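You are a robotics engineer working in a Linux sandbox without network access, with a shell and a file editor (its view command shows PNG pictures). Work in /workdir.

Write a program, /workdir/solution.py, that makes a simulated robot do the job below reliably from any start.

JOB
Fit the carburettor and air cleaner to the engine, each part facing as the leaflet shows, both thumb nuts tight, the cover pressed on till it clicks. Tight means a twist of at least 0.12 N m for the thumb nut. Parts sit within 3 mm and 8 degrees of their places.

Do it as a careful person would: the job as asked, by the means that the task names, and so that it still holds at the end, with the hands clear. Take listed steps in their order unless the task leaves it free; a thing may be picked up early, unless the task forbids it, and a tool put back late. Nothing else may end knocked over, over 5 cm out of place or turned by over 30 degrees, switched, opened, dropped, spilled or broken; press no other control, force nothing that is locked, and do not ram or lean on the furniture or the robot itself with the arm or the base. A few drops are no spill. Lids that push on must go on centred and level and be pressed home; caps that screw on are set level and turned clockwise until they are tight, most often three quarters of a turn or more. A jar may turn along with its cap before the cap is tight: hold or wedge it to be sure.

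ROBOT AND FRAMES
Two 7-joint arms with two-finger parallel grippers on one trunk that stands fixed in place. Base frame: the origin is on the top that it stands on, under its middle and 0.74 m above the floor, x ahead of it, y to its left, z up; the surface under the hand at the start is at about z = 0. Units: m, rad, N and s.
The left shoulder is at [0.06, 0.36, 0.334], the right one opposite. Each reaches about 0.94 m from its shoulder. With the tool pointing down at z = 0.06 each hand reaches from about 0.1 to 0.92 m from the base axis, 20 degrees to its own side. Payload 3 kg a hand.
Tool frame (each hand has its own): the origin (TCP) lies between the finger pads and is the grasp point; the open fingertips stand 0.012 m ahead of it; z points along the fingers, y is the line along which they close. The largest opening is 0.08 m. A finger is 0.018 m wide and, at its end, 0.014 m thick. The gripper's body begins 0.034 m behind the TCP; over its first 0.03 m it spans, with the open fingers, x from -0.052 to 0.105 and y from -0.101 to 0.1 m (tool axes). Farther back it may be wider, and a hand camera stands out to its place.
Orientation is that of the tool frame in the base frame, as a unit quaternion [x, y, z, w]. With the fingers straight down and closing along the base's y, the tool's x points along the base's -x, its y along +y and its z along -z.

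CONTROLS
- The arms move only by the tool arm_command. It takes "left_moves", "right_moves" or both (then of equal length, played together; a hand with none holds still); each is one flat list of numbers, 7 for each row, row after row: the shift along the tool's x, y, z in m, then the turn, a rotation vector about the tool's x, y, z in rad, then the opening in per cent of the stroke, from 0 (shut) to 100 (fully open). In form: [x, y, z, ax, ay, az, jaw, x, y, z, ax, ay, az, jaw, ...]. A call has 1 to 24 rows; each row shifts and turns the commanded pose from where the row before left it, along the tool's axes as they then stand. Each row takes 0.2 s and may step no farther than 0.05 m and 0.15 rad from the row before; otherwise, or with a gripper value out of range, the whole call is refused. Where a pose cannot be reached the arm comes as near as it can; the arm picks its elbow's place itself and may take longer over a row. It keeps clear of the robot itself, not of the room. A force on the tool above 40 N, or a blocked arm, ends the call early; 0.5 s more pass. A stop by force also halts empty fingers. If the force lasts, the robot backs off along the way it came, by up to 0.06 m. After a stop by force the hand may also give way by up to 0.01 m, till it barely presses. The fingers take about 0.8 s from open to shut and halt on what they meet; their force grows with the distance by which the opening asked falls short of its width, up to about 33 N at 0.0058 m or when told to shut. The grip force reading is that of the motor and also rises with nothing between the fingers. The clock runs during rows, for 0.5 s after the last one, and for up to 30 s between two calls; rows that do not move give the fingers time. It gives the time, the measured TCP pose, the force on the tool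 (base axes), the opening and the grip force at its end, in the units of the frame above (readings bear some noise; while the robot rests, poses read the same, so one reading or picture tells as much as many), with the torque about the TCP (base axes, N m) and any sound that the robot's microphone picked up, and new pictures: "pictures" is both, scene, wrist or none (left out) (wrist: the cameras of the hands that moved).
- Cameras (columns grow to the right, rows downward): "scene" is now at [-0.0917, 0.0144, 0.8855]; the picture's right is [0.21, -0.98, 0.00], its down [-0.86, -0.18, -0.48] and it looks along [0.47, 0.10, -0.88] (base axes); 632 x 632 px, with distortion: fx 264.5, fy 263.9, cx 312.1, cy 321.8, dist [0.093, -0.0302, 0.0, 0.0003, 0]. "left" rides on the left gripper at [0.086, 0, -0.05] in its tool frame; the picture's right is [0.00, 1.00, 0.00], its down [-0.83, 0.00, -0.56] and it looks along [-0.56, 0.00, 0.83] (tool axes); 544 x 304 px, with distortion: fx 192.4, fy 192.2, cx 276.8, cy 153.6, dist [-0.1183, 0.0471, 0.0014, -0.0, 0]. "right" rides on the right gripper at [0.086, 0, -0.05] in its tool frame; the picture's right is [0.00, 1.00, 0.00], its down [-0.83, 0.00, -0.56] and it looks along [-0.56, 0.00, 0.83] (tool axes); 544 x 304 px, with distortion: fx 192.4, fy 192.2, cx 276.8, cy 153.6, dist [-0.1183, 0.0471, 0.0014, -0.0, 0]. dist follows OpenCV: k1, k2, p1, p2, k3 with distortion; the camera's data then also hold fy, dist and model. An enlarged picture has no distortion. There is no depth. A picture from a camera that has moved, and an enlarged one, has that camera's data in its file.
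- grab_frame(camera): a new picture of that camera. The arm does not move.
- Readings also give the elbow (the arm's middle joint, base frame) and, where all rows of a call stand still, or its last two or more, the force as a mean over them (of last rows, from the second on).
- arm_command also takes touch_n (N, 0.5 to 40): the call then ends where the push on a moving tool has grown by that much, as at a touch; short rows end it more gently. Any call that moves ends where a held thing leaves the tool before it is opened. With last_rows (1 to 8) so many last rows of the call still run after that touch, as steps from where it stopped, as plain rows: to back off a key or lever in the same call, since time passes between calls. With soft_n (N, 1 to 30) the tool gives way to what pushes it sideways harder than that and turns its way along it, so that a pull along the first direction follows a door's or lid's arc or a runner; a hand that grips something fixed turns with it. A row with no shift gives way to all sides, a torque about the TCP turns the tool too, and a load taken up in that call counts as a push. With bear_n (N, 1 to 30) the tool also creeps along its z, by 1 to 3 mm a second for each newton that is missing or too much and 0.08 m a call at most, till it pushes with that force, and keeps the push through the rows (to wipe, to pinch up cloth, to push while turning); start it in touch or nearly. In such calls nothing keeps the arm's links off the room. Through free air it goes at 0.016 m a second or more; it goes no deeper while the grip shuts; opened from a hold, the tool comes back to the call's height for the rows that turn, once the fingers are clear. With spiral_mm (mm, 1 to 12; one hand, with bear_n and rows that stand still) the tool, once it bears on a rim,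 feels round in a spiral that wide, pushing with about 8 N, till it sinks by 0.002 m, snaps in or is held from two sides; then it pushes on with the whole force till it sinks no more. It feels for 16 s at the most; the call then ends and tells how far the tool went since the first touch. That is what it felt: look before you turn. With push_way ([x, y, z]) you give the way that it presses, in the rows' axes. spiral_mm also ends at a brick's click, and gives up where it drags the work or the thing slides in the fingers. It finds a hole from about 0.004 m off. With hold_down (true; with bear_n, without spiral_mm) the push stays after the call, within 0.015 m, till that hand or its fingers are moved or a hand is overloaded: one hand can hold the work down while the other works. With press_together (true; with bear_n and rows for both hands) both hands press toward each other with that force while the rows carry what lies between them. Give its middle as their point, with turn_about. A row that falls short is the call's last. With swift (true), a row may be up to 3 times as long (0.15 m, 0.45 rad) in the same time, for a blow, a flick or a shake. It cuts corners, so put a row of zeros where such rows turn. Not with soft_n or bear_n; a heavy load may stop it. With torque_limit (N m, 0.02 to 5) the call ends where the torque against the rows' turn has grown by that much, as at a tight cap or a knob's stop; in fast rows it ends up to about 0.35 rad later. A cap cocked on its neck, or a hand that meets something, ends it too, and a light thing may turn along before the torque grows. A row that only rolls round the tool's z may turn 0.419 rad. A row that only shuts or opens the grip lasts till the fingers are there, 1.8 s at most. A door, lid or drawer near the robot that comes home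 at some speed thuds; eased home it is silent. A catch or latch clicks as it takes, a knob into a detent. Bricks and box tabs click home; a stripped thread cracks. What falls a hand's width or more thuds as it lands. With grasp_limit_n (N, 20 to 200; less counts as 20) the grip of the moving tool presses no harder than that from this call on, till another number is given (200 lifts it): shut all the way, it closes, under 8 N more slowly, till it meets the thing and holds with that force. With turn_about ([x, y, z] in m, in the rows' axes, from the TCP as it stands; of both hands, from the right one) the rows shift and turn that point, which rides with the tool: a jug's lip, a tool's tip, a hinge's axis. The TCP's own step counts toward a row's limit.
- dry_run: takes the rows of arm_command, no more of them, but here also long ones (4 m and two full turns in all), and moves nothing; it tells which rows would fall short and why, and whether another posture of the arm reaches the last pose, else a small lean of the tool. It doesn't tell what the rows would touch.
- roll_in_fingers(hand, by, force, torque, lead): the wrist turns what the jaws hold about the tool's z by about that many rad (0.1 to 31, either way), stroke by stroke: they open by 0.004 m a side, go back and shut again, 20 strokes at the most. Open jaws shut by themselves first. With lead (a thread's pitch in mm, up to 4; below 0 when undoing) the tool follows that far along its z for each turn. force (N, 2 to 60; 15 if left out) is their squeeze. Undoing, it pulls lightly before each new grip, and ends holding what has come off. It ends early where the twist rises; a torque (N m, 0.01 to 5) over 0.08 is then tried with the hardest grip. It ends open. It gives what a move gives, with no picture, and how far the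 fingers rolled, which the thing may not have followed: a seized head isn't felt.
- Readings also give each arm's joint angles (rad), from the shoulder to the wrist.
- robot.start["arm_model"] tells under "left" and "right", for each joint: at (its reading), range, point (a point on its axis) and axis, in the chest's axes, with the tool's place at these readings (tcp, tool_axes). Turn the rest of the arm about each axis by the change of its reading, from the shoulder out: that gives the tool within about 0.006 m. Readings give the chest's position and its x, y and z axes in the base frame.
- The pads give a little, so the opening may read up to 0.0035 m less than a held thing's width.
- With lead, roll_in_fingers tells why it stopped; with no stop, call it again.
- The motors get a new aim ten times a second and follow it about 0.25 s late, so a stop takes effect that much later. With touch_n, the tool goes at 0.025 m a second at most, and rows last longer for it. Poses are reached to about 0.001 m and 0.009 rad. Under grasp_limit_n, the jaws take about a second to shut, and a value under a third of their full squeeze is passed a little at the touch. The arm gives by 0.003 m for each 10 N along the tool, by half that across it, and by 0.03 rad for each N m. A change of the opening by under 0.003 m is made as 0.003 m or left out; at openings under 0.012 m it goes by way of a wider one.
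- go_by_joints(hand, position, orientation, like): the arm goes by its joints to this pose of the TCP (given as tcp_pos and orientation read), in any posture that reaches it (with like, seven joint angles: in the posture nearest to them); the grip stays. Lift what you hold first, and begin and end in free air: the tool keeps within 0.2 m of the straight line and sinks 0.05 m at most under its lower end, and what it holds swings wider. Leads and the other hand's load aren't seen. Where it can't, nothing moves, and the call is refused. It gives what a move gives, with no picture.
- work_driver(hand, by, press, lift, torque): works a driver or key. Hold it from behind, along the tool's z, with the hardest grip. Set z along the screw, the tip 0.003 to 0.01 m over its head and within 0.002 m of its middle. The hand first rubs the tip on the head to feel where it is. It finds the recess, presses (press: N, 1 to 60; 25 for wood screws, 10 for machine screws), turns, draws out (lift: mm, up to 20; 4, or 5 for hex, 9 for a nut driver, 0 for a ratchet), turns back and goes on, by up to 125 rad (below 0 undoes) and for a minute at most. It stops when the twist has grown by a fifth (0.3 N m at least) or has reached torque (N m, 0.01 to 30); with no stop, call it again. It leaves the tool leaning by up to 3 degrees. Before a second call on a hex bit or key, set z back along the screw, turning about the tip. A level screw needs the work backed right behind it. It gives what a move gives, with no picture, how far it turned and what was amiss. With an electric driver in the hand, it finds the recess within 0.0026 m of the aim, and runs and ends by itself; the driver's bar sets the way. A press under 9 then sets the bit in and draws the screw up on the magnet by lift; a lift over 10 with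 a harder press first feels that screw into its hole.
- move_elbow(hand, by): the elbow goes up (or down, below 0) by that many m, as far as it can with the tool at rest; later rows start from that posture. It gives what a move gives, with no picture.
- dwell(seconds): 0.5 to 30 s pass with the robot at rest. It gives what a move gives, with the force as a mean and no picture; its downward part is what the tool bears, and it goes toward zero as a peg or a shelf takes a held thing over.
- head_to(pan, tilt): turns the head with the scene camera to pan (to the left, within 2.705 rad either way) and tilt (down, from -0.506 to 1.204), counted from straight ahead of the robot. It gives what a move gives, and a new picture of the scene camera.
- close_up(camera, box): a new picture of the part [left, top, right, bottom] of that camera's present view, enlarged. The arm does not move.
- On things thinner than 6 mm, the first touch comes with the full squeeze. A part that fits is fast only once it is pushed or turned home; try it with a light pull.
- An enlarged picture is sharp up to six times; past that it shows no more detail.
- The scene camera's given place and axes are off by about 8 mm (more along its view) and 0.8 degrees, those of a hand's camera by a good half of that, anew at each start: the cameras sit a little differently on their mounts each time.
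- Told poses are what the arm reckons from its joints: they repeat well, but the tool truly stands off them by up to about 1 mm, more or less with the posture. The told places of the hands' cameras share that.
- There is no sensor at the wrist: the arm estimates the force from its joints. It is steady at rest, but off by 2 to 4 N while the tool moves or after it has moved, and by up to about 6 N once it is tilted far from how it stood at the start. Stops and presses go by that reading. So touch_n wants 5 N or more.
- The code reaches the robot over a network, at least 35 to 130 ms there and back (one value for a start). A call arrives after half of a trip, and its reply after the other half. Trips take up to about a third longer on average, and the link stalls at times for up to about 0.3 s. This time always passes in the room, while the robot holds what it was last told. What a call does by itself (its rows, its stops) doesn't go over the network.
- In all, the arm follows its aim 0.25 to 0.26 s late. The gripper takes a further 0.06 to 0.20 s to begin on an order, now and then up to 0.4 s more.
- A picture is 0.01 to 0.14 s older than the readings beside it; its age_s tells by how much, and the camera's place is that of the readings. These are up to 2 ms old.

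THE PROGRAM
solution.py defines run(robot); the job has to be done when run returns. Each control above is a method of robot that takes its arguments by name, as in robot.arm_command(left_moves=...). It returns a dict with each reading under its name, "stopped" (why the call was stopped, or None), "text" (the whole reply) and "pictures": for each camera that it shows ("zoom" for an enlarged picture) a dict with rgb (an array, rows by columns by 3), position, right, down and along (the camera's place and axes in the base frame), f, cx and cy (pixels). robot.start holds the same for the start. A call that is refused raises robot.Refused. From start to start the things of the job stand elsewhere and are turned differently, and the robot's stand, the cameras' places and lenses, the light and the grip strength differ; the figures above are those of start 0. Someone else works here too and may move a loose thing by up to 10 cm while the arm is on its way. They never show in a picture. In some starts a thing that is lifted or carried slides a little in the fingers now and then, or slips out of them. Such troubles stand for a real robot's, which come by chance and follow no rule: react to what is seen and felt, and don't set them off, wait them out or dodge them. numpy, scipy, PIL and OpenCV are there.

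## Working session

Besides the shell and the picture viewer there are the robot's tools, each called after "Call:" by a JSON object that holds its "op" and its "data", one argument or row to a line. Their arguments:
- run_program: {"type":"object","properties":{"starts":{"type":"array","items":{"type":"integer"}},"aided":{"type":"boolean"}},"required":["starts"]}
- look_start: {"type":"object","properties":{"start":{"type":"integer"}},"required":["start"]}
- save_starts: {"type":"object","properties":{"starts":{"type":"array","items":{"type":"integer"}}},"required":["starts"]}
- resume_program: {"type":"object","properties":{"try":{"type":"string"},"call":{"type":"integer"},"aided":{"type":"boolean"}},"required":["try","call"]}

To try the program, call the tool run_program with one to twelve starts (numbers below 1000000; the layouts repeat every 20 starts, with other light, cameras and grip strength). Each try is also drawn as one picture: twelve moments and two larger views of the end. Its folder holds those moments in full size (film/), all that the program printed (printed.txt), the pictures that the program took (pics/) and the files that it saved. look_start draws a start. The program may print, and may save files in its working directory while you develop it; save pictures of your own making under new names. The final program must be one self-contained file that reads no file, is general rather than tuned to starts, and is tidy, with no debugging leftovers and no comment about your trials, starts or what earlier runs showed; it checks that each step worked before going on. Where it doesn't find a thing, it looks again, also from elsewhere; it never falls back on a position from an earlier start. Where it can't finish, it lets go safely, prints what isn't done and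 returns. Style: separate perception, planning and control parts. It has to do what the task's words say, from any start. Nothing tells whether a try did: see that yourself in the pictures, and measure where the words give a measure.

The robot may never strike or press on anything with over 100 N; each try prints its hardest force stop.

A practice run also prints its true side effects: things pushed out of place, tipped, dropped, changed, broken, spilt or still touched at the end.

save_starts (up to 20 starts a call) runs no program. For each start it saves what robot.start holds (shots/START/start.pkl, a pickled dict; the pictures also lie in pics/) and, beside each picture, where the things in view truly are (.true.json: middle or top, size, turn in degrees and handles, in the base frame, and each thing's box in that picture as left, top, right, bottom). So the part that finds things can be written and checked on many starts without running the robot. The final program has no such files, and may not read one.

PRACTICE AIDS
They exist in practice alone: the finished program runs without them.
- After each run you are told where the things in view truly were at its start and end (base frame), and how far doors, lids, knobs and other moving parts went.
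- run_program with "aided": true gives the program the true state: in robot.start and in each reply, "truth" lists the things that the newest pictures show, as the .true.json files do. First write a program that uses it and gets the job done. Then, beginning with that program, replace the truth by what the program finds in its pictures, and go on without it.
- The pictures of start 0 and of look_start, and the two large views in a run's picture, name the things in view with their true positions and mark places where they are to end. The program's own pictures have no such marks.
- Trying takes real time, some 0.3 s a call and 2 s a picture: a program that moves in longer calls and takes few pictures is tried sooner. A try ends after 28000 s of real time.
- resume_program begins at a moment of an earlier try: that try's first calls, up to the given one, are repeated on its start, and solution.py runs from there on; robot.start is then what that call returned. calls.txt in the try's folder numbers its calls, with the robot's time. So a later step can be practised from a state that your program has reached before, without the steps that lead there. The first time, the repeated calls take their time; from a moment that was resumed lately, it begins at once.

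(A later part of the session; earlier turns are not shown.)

```bash
cd /workdir && cat src/c_perception.py
```

```text
# =============================================================================
# Perception
# =============================================================================

class View:
    """An undistorted picture of a hand camera, with the hand's state when it was taken."""

    def __init__(self, picture, tool, opening, mount, cast):
        self.rgb = picture['rgb']
        self.focal, self.centre = picture['f'], np.array([picture['cx'], picture['cy']])
        self.size = np.array(self.rgb.shape[1::-1])
        self.tool, self.mount, self.cast = tool, mount, cast
        self.gripper = ([block(*box) for box in (*finger_boxes(opening), HOUSING)], tool)
        self.tone = cv2.GaussianBlur(tone_of(self.rgb), (0, 0), 0.9)
        self.shares = None

    @property
    def camera(self):
        return self.tool @ self.mount

    def project(self, points):
        """Pixels of points that are given in the camera's frame."""
        return points[..., :2] / np.maximum(points[..., 2:], 0.01) * self.focal + self.centre

    def pixels(self, points):
        return self.project(apply(inverse(self.camera), np.atleast_2d(points)))

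    def inside(self, pixels, border=2):
        return np.all((pixels > border) & (pixels < self.size - 1 - border), axis=-1)

    def pixel_size(self, point):
        return apply(inverse(self.camera), np.atleast_2d(point))[0, 2] / self.focal

    def hides(self, point):
        """Whether the gripper stands between the camera and the point."""
        point = apply(inverse(self.tool), np.atleast_2d(point))
        sight = self.mount[:3, 3] - point
        return runs_into(self.gripper[0], point, sight / np.linalg.norm(sight), 3 * MM, 20)[0]

    def colour_share(self, colour):
        """For each pixel, how surely it has this colour of the palette rather than another."""
        if self.shares is None:
            self.shares = colour_shares(self.tone - self.cast)
        return self.shares[colour]

    def balance(self, bench):
        """Takes the camera's colour cast from the wood of the board."""
        pixels = self.pixels(apply(bench, BOARD_TOP))
        cast = np.median(sample(self.tone, pixels[self.inside(pixels)]), 0) - tone_of(PALETTE['wood'][0])
        self.cast, self.shares = cast - cast.mean(), None


def tone_of(rgb):
    """Colours on a logarithmic scale, where light and colour cast are mere offsets."""
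    return np.log(np.asarray(rgb, np.float32) + 25)


def sample(image, pixels):
    pixels = np.asarray(pixels, np.float32)
    flat = pixels.reshape(len(pixels), -1, 2)
    values = cv2.remap(image, flat, None, cv2.INTER_LINEAR, borderMode=cv2.BORDER_REPLICATE)
    return values.reshape(pixels.shape[:-1] + image.shape[2:])


def colour_shares(tone):
    """Softly sorts the pixels into the palette, by hue far more than by brightness."""
    axes = np.array([[12, -12, 0], [4.5, 4.5, -9], [0.9, 0.9, 0.9]], np.float32).T
    names, shades = zip(*((name, shade) for name in PALETTE for shade in PALETTE[name]))
    shades = tone_of(shades) @ axes
    score = (tone.reshape(-1, 3) @ axes) @ shades.T - 0.5 * (shades ** 2).sum(1)
    score = np.exp(np.maximum(score - score.max(1, keepdims=True), -30))
    score /= score.sum(1, keepdims=True)
    return {name: score[:, np.array(names) == name].sum(1).reshape(tone.shape[:2]) for name in PALETTE}


def visible_edges(shape, pose, view, screens=(), thorough=True):
    """The shape's edges and the limbs of its shafts, as far as the camera can see them.

    Screens are other bodies that may hide it, each as its solids and its pose.
    """
    eye = (inverse(pose) @ view.camera)[:3, 3]
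    edges = [shape.edges]
    for x, radius, low, high in np.reshape(shape.shafts, (-1, 4)) * MM:
        spread = np.arccos(min(radius / np.hypot(eye[0] - x, eye[1]), 1))
        for angle in np.arctan2(eye[1], eye[0] - x) + np.array([spread, -spread]):
            edges += [(x + radius * np.cos(angle), radius * np.sin(angle), z, 0, 0, 1, 0)
                      for z in np.arange(low, high, 2 * MM)]
    edges = np.vstack(edges)
    sight = eye - edges[:, :3]
    sight /= np.linalg.norm(sight, axis=1, keepdims=True)
    seen = ~runs_into(shape.solids, edges[:, :3], sight, -0.25 * MM, 20 if thorough else 3)
    seen &= (np.abs((sight * edges[:, 3:6]).sum(1)) < 0.96) & (edges[:, 6] * sight[:, 2] >= 0)
    edges, sight = edges[seen], sight[seen]
    # Where the side of a sheet shows, its outline is the edge of the far face.
    edges[:, 2] -= edges[:, 6] * (edges[:, 4] * sight[:, 0] > edges[:, 3] * sight[:, 1])
    for solids, place in (view.gripper, *screens) if thorough else ():
        relative = inverse(place) @ pose
        clear = ~runs_into(solids, apply(relative, edges[:, :3]), sight @ relative[:3, :3].T, 0.4 * MM, 14)
        edges, sight = edges[clear], sight[clear]
    return edges


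def project_edges(view, relative, edges):
    """Pixels and image normals of edges, for a pose relative to the camera."""
    pixels = view.project(apply(relative, edges[:, :3]))
    along = view.project(apply(relative, edges[:, :3] + 0.1 * MM * edges[:, 3:6])) - pixels
    along /= np.linalg.norm(along, axis=1, keepdims=True) + 1e-12
    return pixels, along[:, ::-1] * [1, -1]


def nearest_edges(view, pixels, normals, reach):
    """How far along each normal the picture has a clear edge, and whether it has one."""
    offsets = np.arange(-np.ceil(reach) - 2, np.ceil(reach) + 2.1, 0.5)
    spots = pixels[:, None] + offsets[:, None] * normals[:, None]
    sideways = normals[:, None, ::-1] * [1.5, -1.5]
    profile = sum(sample(view.tone, spots + k * sideways) for k in (-1, 0, 1)) / 3
    slope = np.linalg.norm(profile[:, 3:] - profile[:, :-3], axis=2) / 1.5
    before, here, after = slope[:, :-2], slope[:, 1:-1], slope[:, 2:]
    offsets = offsets[1:-4] + 0.75
    peak = (here >= before) & (here > after) & (here > 0.022)
    merit = peak * here / (here + 0.08) * np.exp(-0.5 * (offsets / (0.6 * reach)) ** 2)
    best = (np.arange(len(pixels)), merit.argmax(1))
    bend = np.minimum(before[best] - 2 * here[best] + after[best], -1e-9)
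    offset = offsets[best[1]] + np.clip(0.25 * (before[best] - after[best]) / bend, -0.25, 0.25)
    return offset, peak[best] & view.inside(pixels + offset[:, None] * normals)


@dataclass
class Sighting:
    """A pose of a shape, and how well the pictures agree with it."""
    shape: Shape
    pose: np.ndarray
    support: float = 0.0    # share of the edges that the views bear out
    colour: float = 0.0     # share of the part's surface that has its colour

    @property
    def merit(self):
        return self.support + 0.3 * self.colour

    @property
    def sure(self):
        return self.support > self.shape.proof and self.merit > 0.75


def better(first, second, margin=0.0):
    return second if second.merit > first.merit + margin else first


# How far a fit may stray from its guess: along x, y and z, and about them.
FREE = np.array([5 * MM, 5 * MM, 5 * MM, 0.15, 0.15, 0.15])
LEVEL = np.array([5 * MM, 5 * MM, 2 * MM, 1e-4, 1e-4, 0.15])
UPRIGHT = np.array([8 * MM, 8 * MM, 8 * MM, 0.012, 0.012, 0.1])
PINNED = np.array([0.5 * MM, 0.5 * MM, 0.5 * MM, 0.004, 0.004, 0.004])
STANDING = np.array([5 * MM, 5 * MM, 0.3 * MM, 1e-4, 1e-4, 0.1])
SLIDING = np.array([0.7 * MM, 0.7 * MM, 5 * MM, 0.05, 0.05, 0.03])
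CLAMPED = np.array([0.25 * MM, 0.25 * MM, 0.4 * MM, 0.01, 0.01, 0.01])
HEIGHT_KNOWN = np.array([3 * MM, 3 * MM, 0.3 * MM, 1e-4, 1e-4, 1e-4])
SCREWING = np.array([0.1 * MM, 0.1 * MM, 2 * MM, 1e-4, 1e-4, 1e-4])

REACHES = np.array([2.5, 2, 1.4, 1, 0.7, 0.7]) * MM     # of the search for edges, round after round
VIEW_WORTH = 40             # the edges in a view err together, so they count as this many at most


def edge_errors(view, edges, poses, reach):
    """Offsets of the picture's edges from those of poses[0], their rates toward the other
    poses, and the share that agrees. The unit is what an edge can be trusted to."""
    relative = inverse(view.camera) @ poses
    pixel = max(apply(relative[0], edges[:, :3])[:, 2].mean() / view.focal, 0.05 * MM)
    grain = max(1.0, 0.35 * MM / pixel)
    pixels, normals = project_edges(view, relative[0], edges)
    offset, found = nearest_edges(view, pixels, normals, max(reach / pixel, 1.5))
    rates = ((view.project(apply(relative[1:], edges[:, :3])) - pixels) * normals).sum(2).T
    agreeing = (found & (np.abs(offset) < 1.3 * grain)).sum()
    return (offset[found] / grain, rates[found] / grain,
            agreeing / max(view.inside(pixels).sum(), 0.6 * len(pixels)))


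def colour_agreement(shape, view, pose):
    shares = [sample(view.colour_share(colour), view.pixels(apply(pose, points))).mean()
              for colour, points in shape.colours]
    return float(np.mean(shares))


def refine(shape, views, guess, spread=FREE, screens=()):
    """The pose, expected within spread of the guess, that fits the edges in the views best."""
    centred, x = guess @ frame(shape.middle), np.zeros(6)
    probes = np.vstack([np.zeros(6), np.eye(6) * 1e-5])
    seen = [(view, visible_edges(shape, guess, view, screens)) for view in views]
    if any(len(edges) < 12 for _, edges in seen):
        return Sighting(shape, guess)
    for reach in REACHES:
        poses = np.array([nudged(centred, x + probe) for probe in probes]) @ frame(-shape.middle)
        errors, rates, supports = zip(*(edge_errors(*entry, poses, reach) for entry in seen))
        errors, rates, step = np.concatenate(errors), np.vstack(rates) * 1e5, np.zeros(6)
        worth = min(1.0, VIEW_WORTH * len(views) / max(len(errors), 1))
        for width in np.geomspace(max(reach / (0.5 * MM), 1.0), 0.7, 4):
            weighted = worth * rates.T / (1 + ((errors - rates @ step) / width) ** 2)
            step = np.linalg.solve(weighted @ rates + np.diag(spread ** -2),
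                                   weighted @ errors - x * spread ** -2)
        x = x + step
    pose = nudged(centred, x) @ frame(-shape.middle)
    return Sighting(shape, pose, min(supports), colour_agreement(shape, views[-1], pose))


def solve_mount(views, flanges):
    """The camera's true mount and the flange's pose, from where each view alone put the flange."""
    points = ENGINE.edges[::6, :3]
    first = levelled(flanges[0], FLANGE_Z)
    seen = [view.project(apply(inverse(view.camera) @ nearest_twin(ENGINE, flange, first), points))
            for view, flange in zip(views, flanges)]
    sizes = [view.pixel_size(first[:3, 3]) for view in views]
    spread = np.array([8 * MM] * 3 + [0.02] * 3 + [0.03, 0.03, 0.5 * MM, 0.002, 0.002, 0.1])

    def errors(x):
        mount, flange = nudged(CAMERA_MOUNT, x[:6]), nudged(first, x[6:])
        return [(view.project(apply(inverse(view.tool @ mount) @ flange, points)) - pixels) * size
                for view, pixels, size in zip(views, seen, sizes)]

    x = least_squares(lambda x: np.r_[np.ravel(errors(x)) / (0.8 * MM), x / spread],
                      np.zeros(12), x_scale=spread).x
    return nudged(CAMERA_MOUNT, x[:6]), nudged(first, x[6:])


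def find_mount(shape, views, flanges):
    """Solves for the mount, each time after fitting the views afresh from the last result."""
    for _ in range(2):
        mount, flange = solve_mount(views, flanges)
        for view in views:
            view.mount = mount
        flanges = [refine(shape, [view], flange, PINNED).pose for view in views]
    return solve_mount(views, flanges)


def match(shape, view, guesses, slack, spread=FREE, screens=(), tries=3):
    """Slides each guess over the picture by up to slack, and refines the likeliest ones."""
    pixel = view.pixel_size(apply(guesses[0], shape.middle[None]))
    scale = min(1.0, pixel / (min(1.1 * MM, shape.radius / 14)))
    span = int(np.ceil(slack / pixel * scale))
    small = cv2.resize(view.tone, None, fx=scale, fy=scale, interpolation=cv2.INTER_AREA)
    across, down = (cv2.Sobel(small, cv2.CV_32F, k, 1 - k, scale=0.125) for k in (1, 0))
    bearing = np.dstack([(across ** 2 - down ** 2).sum(2), 2 * (across * down).sum(2)])
    bearing /= (across ** 2 + down ** 2).sum(2)[..., None] + 0.06 ** 2
    bearing = np.pad(cv2.GaussianBlur(bearing, (0, 0), 0.8), [(span, span), (span, span), (0, 0)])
    windows = sliding_window_view(bearing, (2 * span + 1, 2 * span + 1), (0, 1))
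    camera, ranked = view.camera, []
    for guess in guesses:
        edges = visible_edges(shape, guess, view, screens, thorough=len(guesses) < 10)[::2]
        relative = inverse(camera) @ guess
        pixels, normals = project_edges(view, relative, edges)
        shown = view.inside(pixels, 1 / scale)
        if shown.sum() < 8:
            continue
        u, v = np.round((pixels[shown] + 0.5) * scale - 0.5).astype(int).T
        nx, ny = normals[shown].T
        wanted = np.c_[nx ** 2 - ny ** 2, 2 * nx * ny].astype(np.float32)
        score = np.tensordot(wanted, windows[v, u], 2) / np.sqrt(len(edges))
        row, column = np.unravel_index(score.argmax(), score.shape)
        slide = camera[:3, :2] @ (np.array([column, row]) - span) * pixel / scale
        ranked.append((score.max(), frame(slide) @ guess))
    ranked.sort(key=lambda entry: -entry[0])
    found = [refine(shape, [view], pose, spread, screens) for _, pose in ranked[:tries]]
    return max(found, key=lambda sighting: sighting.merit, default=Sighting(shape, guesses[0]))


WORK_AREA = np.array([[0.05, -0.8], [0.6, 0.8]])


def colour_spots(view, colour, radius, height, wall=1.0):
    """Points at a height where the view shows a disc or ring of the colour, the clearest first."""
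    camera, cell = view.camera, max(radius / 8, 1.5 * MM)
    corners = np.array([[0, 0], [1, 0], [0, 1], [1, 1]]) * view.size
    rays = np.c_[(corners - view.centre) / view.focal, np.ones(4)] @ camera[:3, :3].T
    ground = camera[:2, 3] + rays[:, :2] * (camera[2, 3] - height) / np.maximum(-rays[:, 2:], 0.3)
    low, high = np.maximum(ground.min(0), WORK_AREA[0]), np.minimum(ground.max(0), WORK_AREA[1])
    if np.any(high - low < 2 * cell):
        return []
    grid = np.stack(np.meshgrid(*map(np.arange, low, high, (cell, cell)), [height], indexing='ij'), -1)[:, :, 0]
    pixels = view.pixels(grid)
    patch = sample(view.colour_share(colour), pixels) * view.inside(pixels).astype(np.float32)
    size = radius / cell
    offsets = np.arange(-int(1.7 * size), int(1.7 * size) + 1)
    distance = np.hypot(*np.meshgrid(offsets, offsets))
    disc, rim = distance <= size, (distance > 1.2 * size) & (distance <= 1.7 * size)
    ring = disc & (distance >= size - wall / cell)
    response = cv2.filter2D(patch, -1, ring / ring.sum() - rim / rim.sum(), borderType=cv2.BORDER_CONSTANT)
    peaks = (response == cv2.dilate(response, disc.astype(np.uint8))) & (response > 0.06)
    return list(grid[peaks][np.argsort(-response[peaks])])


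def likely_spots(view, shape, level):
    """Where the view shows something of the shape's colour and size, if it lies at this level."""
    spots = colour_spots(view, shape.colours[0][0], shape.radius + 1 * MM,
                         level + max(shape.height / 2, 8 * MM), shape.solids[0][7] + 8 * MM)
    return [spot for spot in spots if abs(spot[1] - view.camera[1, 3]) < 0.33 and not view.hides(spot)]


def postures(shape, middle):
    """The ways in which the shape may lie with its middle at a point."""
    yaws = np.arange(0, 2 * np.pi / shape.fold, 12 * DEG) if shape.fold else [0.0]
    turns = [turn(z=yaw) for yaw in yaws]
    yaws = yaws if shape.fold else np.arange(0, np.pi, 15 * DEG)
    turns += [turn(z=yaw) @ rest for rest in shape.rests for yaw in yaws]
    return [frame(middle) @ turned @ frame(-shape.middle) for turned in turns]


def leanings(shape, pose):
    """The shape, about as it is seen, leaning every way."""
    centred = frame(apply(pose, shape.middle[None])[0])
    return [centred @ turn(angle * np.cos(way), angle * np.sin(way)) @ turn(z=heading(pose)) @ frame(-shape.middle)
            for angle in (0.15, 0.3, 0.5) for way in np.arange(8) * np.pi / 4]


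def knurling_lead(view, pose):
    """How much more ribbed the nut looks near its top than near its foot, as a logarithm; 0 if seen end on."""
    eye = (inverse(pose) @ view.camera)[:3, 3]
    if np.hypot(*eye[:2]) < 0.42 * abs(eye[2]):
        return 0.0
    angles = np.arctan2(eye[1], eye[0]) + np.arange(-50, 51, 2) * DEG
    points = np.array([[(8 * np.cos(angle), 8 * np.sin(angle), z) for angle in angles]
                       for z in np.ravel(NUT_BANDS)])
    bands = sample(view.tone, view.pixels(apply(pose, points * MM))).reshape(2, -1, len(angles), 3).mean((1, 3))
    foot, top = np.abs(bands[:, 4:] + bands[:, :-4] - 2 * bands[:, 2:-2]).mean(1) + 1e-3
    return np.log(top / foot)


def end_for_end(shape, view, pose):
    """The pose, turned over if it is that of a nut whose knurling shows at the other end."""
    return pose @ shape.turned_over if shape is NUT and knurling_lead(view, pose) < -0.2 else pose


def settle(shape, views, sighting, screens=()):
    """Tries the sighting level, facing the other way and turned over, and keeps what fits best."""
    if shape.fold == 1:
        same, other = (refine(shape, views, sighting.pose @ turn(z=angle), screens=screens) for angle in (0, np.pi))
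        sighting = better(same, other, 0.02)
    sighting = replace(sighting, pose=end_for_end(shape, views[-1], sighting.pose))
    if abs(sighting.pose[2, 2]) > np.cos(12 * DEG):
        middle = apply(sighting.pose, shape.middle[None])[0]
        way_up = UPSIDE_DOWN if sighting.pose[2, 2] < 0 else np.eye(4)
        flat = frame(middle) @ turn(z=heading(sighting.pose)) @ way_up @ frame(-shape.middle)
        flat = refine(shape, views, flat, LEVEL, screens)
        if flat.support > sighting.support - 0.03:
            return flat
    return sighting


def identify(shape, view, middle, slack, screens=()):
    """Looks for the shape, lying any way, near a point."""
    sighting = match(shape, view, postures(shape, middle), slack, screens=screens, tries=4)
    if shape.radius > 20 * MM and sighting.support < 0.95 and sighting.colour > 0.3:
        sighting = better(sighting, match(shape, view, leanings(shape, sighting.pose), slack / 2, screens=screens))
    if shape.fold and sighting.support < 0.95:
        spun = [sighting.pose @ turn(z=yaw) for yaw in np.arange(0, 2 * np.pi / shape.fold, 4 * DEG)]
        sighting = better(sighting, match(shape, view, spun, 4 * MM, screens=screens))
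    return settle(shape, [view], sighting, screens)


def track(shape, view, pose, slack, screens=()):
    """Looks for the shape near a pose, and failing that lying any way around there."""
    sighting = settle(shape, [view], match(shape, view, [pose], slack, screens=screens), screens)
    if sighting.support < 0.85:
        other = identify(shape, view, apply(pose, shape.middle[None])[0], 2 * slack, screens)
        if other.colour > 0.15:
            sighting = better(sighting, other, 0.02)
    return replace(sighting, pose=nearest_twin(shape, sighting.pose, pose))


def lift_onto_bench(shape, view, pose, bench):
    """The pose drawn toward the camera till the part is no longer sunk in the bench."""
    sight = view.camera[:3, 3] - pose[:3, 3]
    sunk = -clearance(BENCH, apply(inverse(bench) @ pose, shape.hull)).min()
    return frame(sight / sight[2] * max(sunk, 0)) @ pose


def face_engine(view, flange):
    """The flange's pose with x toward the spark plug, where the stand lies bare."""
    poses = [flange @ twin for twin in twins(ENGINE)]
    return max(poses, key=lambda pose: sample(view.colour_share('blue'),
                                              view.pixels(apply(pose, BARE_STAND))).mean())
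```

```bash
cd /workdir && cat src/e_control.py; cat dev/harness.py; cat dev/x17.py
```

```text
# =============================================================================
# Control
# =============================================================================

ROW_TIME, ROWS_PER_CALL = 0.2, 24
ROW_TURN, ROW_ROLL = 0.13, 0.415            # rad in a row, and in a row that only rolls
FAST, STEADY, SLOW, CREEP = 0.2, 0.1, 0.025, 0.012      # m/s
TOUCH, NUDGE, PRESS = 7.0, 11.0, 38.0                   # N


class Setback(Exception):
    """Something did not go as planned; the step may be tried again."""


class Hand:
    """One arm with its gripper and its camera."""

    def __init__(self, robot, side):
        self.robot, self.side = robot, side
        self.lens = robot.start['pictures'][side]
        self.mount, self.cast = CAMERA_MOUNT, np.zeros(3, np.float32)
        self.jaws = STROKE
        self.clicked = self.dropped = False
        self.note(robot.start)

    def note(self, reply, aim=None):
        """Takes in a reply. Rows go on from the aim, about which the measured pose scatters."""
        self.pose = frame(reply[self.side + '_tcp_pos'],
                          Rotation.from_quat(reply[self.side + '_orientation']).as_matrix())
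        self.opening, self.squeeze = reply[self.side + '_gripper_width'], reply[self.side + '_grip_force']
        self.joints = np.array(reply[self.side + '_joint angles'])
        self.stopped = reply['stopped']
        self.clicked |= any(line.startswith('heard') and ('snap' in line or 'click' in line)
                            for line in reply['text'].splitlines())
        self.dropped |= 'left the tool' in (self.stopped or '')
        self.hindered = 'out of reach' in reply['text']
        self.aim = self.pose if aim is None or self.stopped or self.hindered else aim

    def play(self, rows, **options):
        """Plays rows of shift, turn and opening. Returns whether all of them ran."""
        for first in range(0, len(rows), ROWS_PER_CALL):
            call, aim = np.array(rows[first:first + ROWS_PER_CALL], float), self.aim
            for row in call:
                aim = aim @ shift(*row[:3]) @ turn(*row[3:6])
            call[:, 6] *= 100 / STROKE
            self.note(self.robot.arm_command(**{self.side + '_moves': call.ravel().tolist()}, **options), aim)
            if self.stopped:
                return False
        return True

    def rows(self, stops, speed):
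        """Rows along straight lines through the stops."""
        rows, here = [], self.aim
        for stop in stops:
            step = step_between(here, stop)
            count = max(np.linalg.norm(step[:3]) / (speed * ROW_TIME), np.linalg.norm(step[3:]) / ROW_TURN)
            count = int(np.ceil(count - 1e-6))
            for _ in range(count):
                axes = here[:3, :3].T
                rows.append([*(axes @ step[:3] / count), *(axes @ step[3:] / count), self.jaws])
                here = nudged(here, step / count)
        return rows

    def arrive(self, target):
        """Checks that the last move ended at the target."""
        if self.stopped:
            raise Setback(self.stopped.split(';')[0])
        if not is_near(self.pose, target, 4 * MM, 2 * DEG):
            self.aim = self.pose
            raise Setback('the arm fell short')
        self.aim = between(self.aim, self.pose, 0.25)

    def glide(self, *stops, speed=STEADY):
        """Moves along straight lines through the stops."""
        self.play(self.rows(stops, speed))
        self.arrive(stops[-1])

    def feel(self, target, force=TOUCH, speed=SLOW):
        """Moves slowly toward the target till the tool touches something."""
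        self.play(self.rows([target], speed), touch_n=force)

    def can_follow(self, stops):
        """Asks the robot whether the stops are in reach, without moving."""
        rows = np.array(self.rows(stops, FAST)[:ROWS_PER_CALL])
        rows[:, 6] *= 100 / STROKE
        reply = self.robot.dry_run(**{self.side + '_moves': rows.ravel().tolist()})
        return 'every row is in reach' in reply['text']

    def travel(self, target, joints):
        """Goes by the joints through free air. Returns whether the robot would."""
        for like in (joints, self.joints):
            try:
                reply = self.robot.go_by_joints(
                    hand=self.side, position=target[:3, 3].tolist(), like=like.tolist(),
                    orientation=Rotation.from_matrix(target[:3, :3]).as_quat().tolist())
            except self.robot.Refused:
                continue
            self.note(reply, target)
            self.arrive(target)
            return True
        return False

    def open(self, opening):
        self.jaws = min(opening, STROKE)
        self.rest()

    def rest(self):
        self.play([[0] * 6 + [self.jaws]] * 2)

    def shut(self, force):
        self.jaws = 0.0
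        self.play([[0] * 7] * 2, grasp_limit_n=force)

    def roll_rows(self, angle, opening):
        count = int(np.ceil(abs(angle) / ROW_ROLL))
        return [[0] * 5 + [angle / count, opening]] * count

    def roll(self, angle):
        if not self.play(self.roll_rows(angle, self.jaws)):
            raise Setback('the fingers met something as they turned')

    def stroke(self, angle, push):
        """Grips hard, leans on what it holds and turns it; then lets go and winds back."""
        opening = self.jaws
        rows = [[0] * 7, [0, 0, push, 0, 0, 0, 0], *self.roll_rows(angle, 0),
                [0] * 6 + [opening], [0, 0, -push, 0, 0, 0, opening], *self.roll_rows(-angle, opening)]
        if not self.play(rows, grasp_limit_n=200):
            raise Setback('a stroke was stopped')

    def strength(self):
        """The force of the hardest grip on what stands between the fingers."""
        opening = self.jaws
        self.shut(200)
        force = self.squeeze
        self.open(opening)
        return force

    def raw_pixels(self, points):
        """Where points in the camera's frame lie in its plain, distorted picture."""
        lens = self.lens
        matrix = np.array([[lens['f'], 0, lens['cx']], [0, lens['f'], lens['cy']], [0, 0, 1]])
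        return cv2.projectPoints(points, np.zeros(3), np.zeros(3), matrix, np.array(lens['dist']))[0][:, 0]

    def look(self, points=None, margin=0.0):
        """A view that takes in the points and a margin round them; without points, all there is."""
        size = np.array(self.lens['rgb'].shape[1::-1])
        low, high = np.zeros(2), size
        if points is not None:
            local = apply(inverse(self.pose @ self.mount), np.atleast_2d(points))
            local[:, 2] = np.maximum(local[:, 2], 0.03)
            corners = np.vstack([local + (x * margin, y * margin, 0) for x in (-1, 1) for y in (-1, 1)])
            corners[:, :2] = np.clip(corners[:, :2] / corners[:, 2:], -1.6, 1.6) * corners[:, 2:]
            pixels = self.raw_pixels(corners)
            half = np.clip(np.ptp(pixels, axis=0) / 2, size / 12, size / 2)
            middle = np.clip((pixels.min(0) + pixels.max(0)) / 2, half, size - half)
            low, high = middle - half, middle + half
        reply = self.robot.close_up(camera=self.side, box=[int(edge) for edge in (*low, *high)])
        return View(reply['pictures']['zoom'], self.pose, self.opening, self.mount, self.cast)


# ---------------- development harness (not part of the final program) ----------------
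import pickle, time, traceback, os, sys
np.set_printoptions(precision=1, suppress=True, linewidth=220)
START = int(os.getcwd().rsplit('start', 1)[-1]) if 'start' in os.getcwd() else -1
VIEWS, STATE = [], {'t': 0.0, 'truth': None, 'job': None}
NAMES = {'gasket': 'intake gasket', 'carburettor': 'new carburettor', 'filter element': 'pleated element', 'engine': 'short engine'}
def log(*a):
    with open('log.txt', 'a') as f: print('%6.1f' % STATE['t'], *a, file=f)
def extra(r):
    skip = ('time_s', 'left_', 'right_', 'chest', 'head', 'left joints', 'right joints', 'truth')
    return ' | '.join(l for l in r['text'].split('\n') if l and not l.startswith(skip))[:400]
class Spy:
    def __init__(s, robot): s.r, s.start, s.Refused, s.n = robot, robot.start, robot.Refused, 0
    def __getattr__(s, name):
        def call(**k):
            s.n += 1
            try: r = getattr(s.r, name)(**k)
            except s.Refused as e:
                log('#%d' % s.n, name, 'REFUSED', e); raise
            STATE['t'] = r.get('time_s', STATE['t'])
            if name in ('close_up', 'grab_frame'): STATE['truth'] = r.get('truth'); return r
            if name == 'dry_run':
                if 'every row is in reach' not in r['text']: log('#%d' % s.n, 'DRY', r['text'][:500].replace('\n', ' | '))
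                return r
            if s.n == 1: log(sorted(r))
            side = k.get('hand') or ('left' if 'left_moves' in k else 'right')
            o = {a: b for a, b in k.items() if a not in ('left_moves', 'right_moves', 'hand', 'position', 'orientation', 'like')}
            log('#%d' % s.n, side[0], name[:3], len(k.get(side + '_moves', [])) // 7, o or '', 'p', np.array(r[side + '_tcp_pos']) * 1000, 'F', np.array(r[side + '_force']),
                'w %.1f g %.0f' % (r[side + '_gripper_width'] * 1000, r[side + '_grip_force']), 'q', np.array(r[side + '_joint angles']), extra(r))
            return r
        return call
_look = Hand.look
def look(self, *a, **k):
    v = _look(self, *a, **k); v.index = len(VIEWS); v.truth = STATE['truth']
    VIEWS.append(dict(jpg=cv2.imencode('.png', v.rgb, [cv2.IMWRITE_PNG_COMPRESSION, 1])[1], f=v.focal, cx=v.centre[0], cy=v.centre[1], tool=self.pose, width=self.opening, mount=self.mount, cast=self.cast,
                      side=self.side, tag=sys._getframe(2 if sys._getframe(1).f_code.co_name == 'look_at' else 1).f_code.co_name, truth=v.truth, t=STATE['t'], fits=[]))
    return v
Hand.look = look
DEPTH = [0]
def spy_fit(fn):
    def call(shape, views, *a, **k):
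        DEPTH[0] += 1
        try: s = fn(shape, views, *a, **k)
        finally: DEPTH[0] -= 1
        if DEPTH[0] == 0:
            v = views[-1] if isinstance(views, list) else views
            c = apply(s.pose, shape.middle[None])[0]; msg = ''
            ts = [t for t in v.truth or [] if t['name'] == NAMES.get(shape.name, shape.name)]
            if ts:
                t = min(ts, key=lambda t: np.linalg.norm(c - t['centre'])); tc = np.array(t['centre'])
                if shape.name == 'engine': tc += (0, -0.005, 0.008)
                if shape is BAFFLE: tc[2] -= 0.0112
                if shape is CARBURETTOR: tc -= s.pose[:3, :3] @ np.array([-0.002, -0.0075, 0])
                msg = 'ERR %s true tilt %s yaw %s' % ((c - tc) * 1000, t['tilt'], t['yaw'])
            log('   v%d' % v.index, sys._getframe(1).f_code.co_name, fn.__name__, shape.name, 'sup %.2f col %.2f' % (s.support, s.colour), c * 1000, 'tilt %.1f yaw %.1f' % (tilt(s.pose) / DEG, heading(s.pose) / DEG), msg)
            screens = k.get('screens', next((x for x in a if isinstance(x, list) and x and isinstance(x[0], tuple)), ()))
            VIEWS[v.index]['fits'].append((shape.name if shape.name != 'engine' else len(STATE['job'].scene.stack()), s.pose, s.support, s.colour, screens))
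        return s
    return call
match, identify, track, settle, refine = map(spy_fit, (match, identify, track, settle, refine))
_find_mount = find_mount
def find_mount(shape, views, flanges):
    DEPTH[0] += 1
    r = _find_mount(shape, views, flanges); sup = [refine(shape, [v], r[1], PINNED / 100).support for v in views]
    DEPTH[0] -= 1
    log('MOUNT', step_between(CAMERA_MOUNT, r[0]) * 1000, 'flange', r[1][:3, 3] * 1000, 'yaw %.2f' % (heading(r[1]) / DEG), 'support%', np.array(sup) * 100)
    return r
_approach = Job.approach
def approach(self, part, fetch):
    log('PLAN', part.shape.name, fetch.side, 'angle', fetch.grip.angle, 'relpitch %.0f tilt %.0f cost %.2f' % (180 - tilt(fetch.hold) / DEG, 180 - tilt(part.pose @ fetch.hold) / DEG, fetch.cost), fetch.joints)
    return _approach(self, part, fetch)
Job.approach = approach
_init = Job.__init__
def init(self, robot): _init(self, robot); STATE['job'] = self
Job.__init__ = init
_fit = Job.fit
def fit(self, step):
    log('=====', step.shape.name, 'cpu %.1f' % time.process_time(), 'real %.0f' % (time.time() - T0))
    try: return _fit(self, step)
    finally: pickle.dump(VIEWS, open('views.pkl', 'wb'))
Job.fit = fit
_print = print
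def print(*a, **k):
    if 'file' not in k: log('PRINT', *a)
    _print(*a, **k)
T0 = time.time()
_run = run
def run(robot):
    try: _run(Spy(robot))
    except Exception:
        log(traceback.format_exc()); _print(traceback.format_exc()[-300:])
    log('END cpu %.1f' % time.process_time(), 'real %.0f' % (time.time() - T0))
    pickle.dump(VIEWS, open('views.pkl', 'wb'))
def _run(robot):
    job = Job(robot); job.persist('engine', job.survey)
    try: job.attempt(LEAFLET[0])
    except Setback as e: print(e)
```

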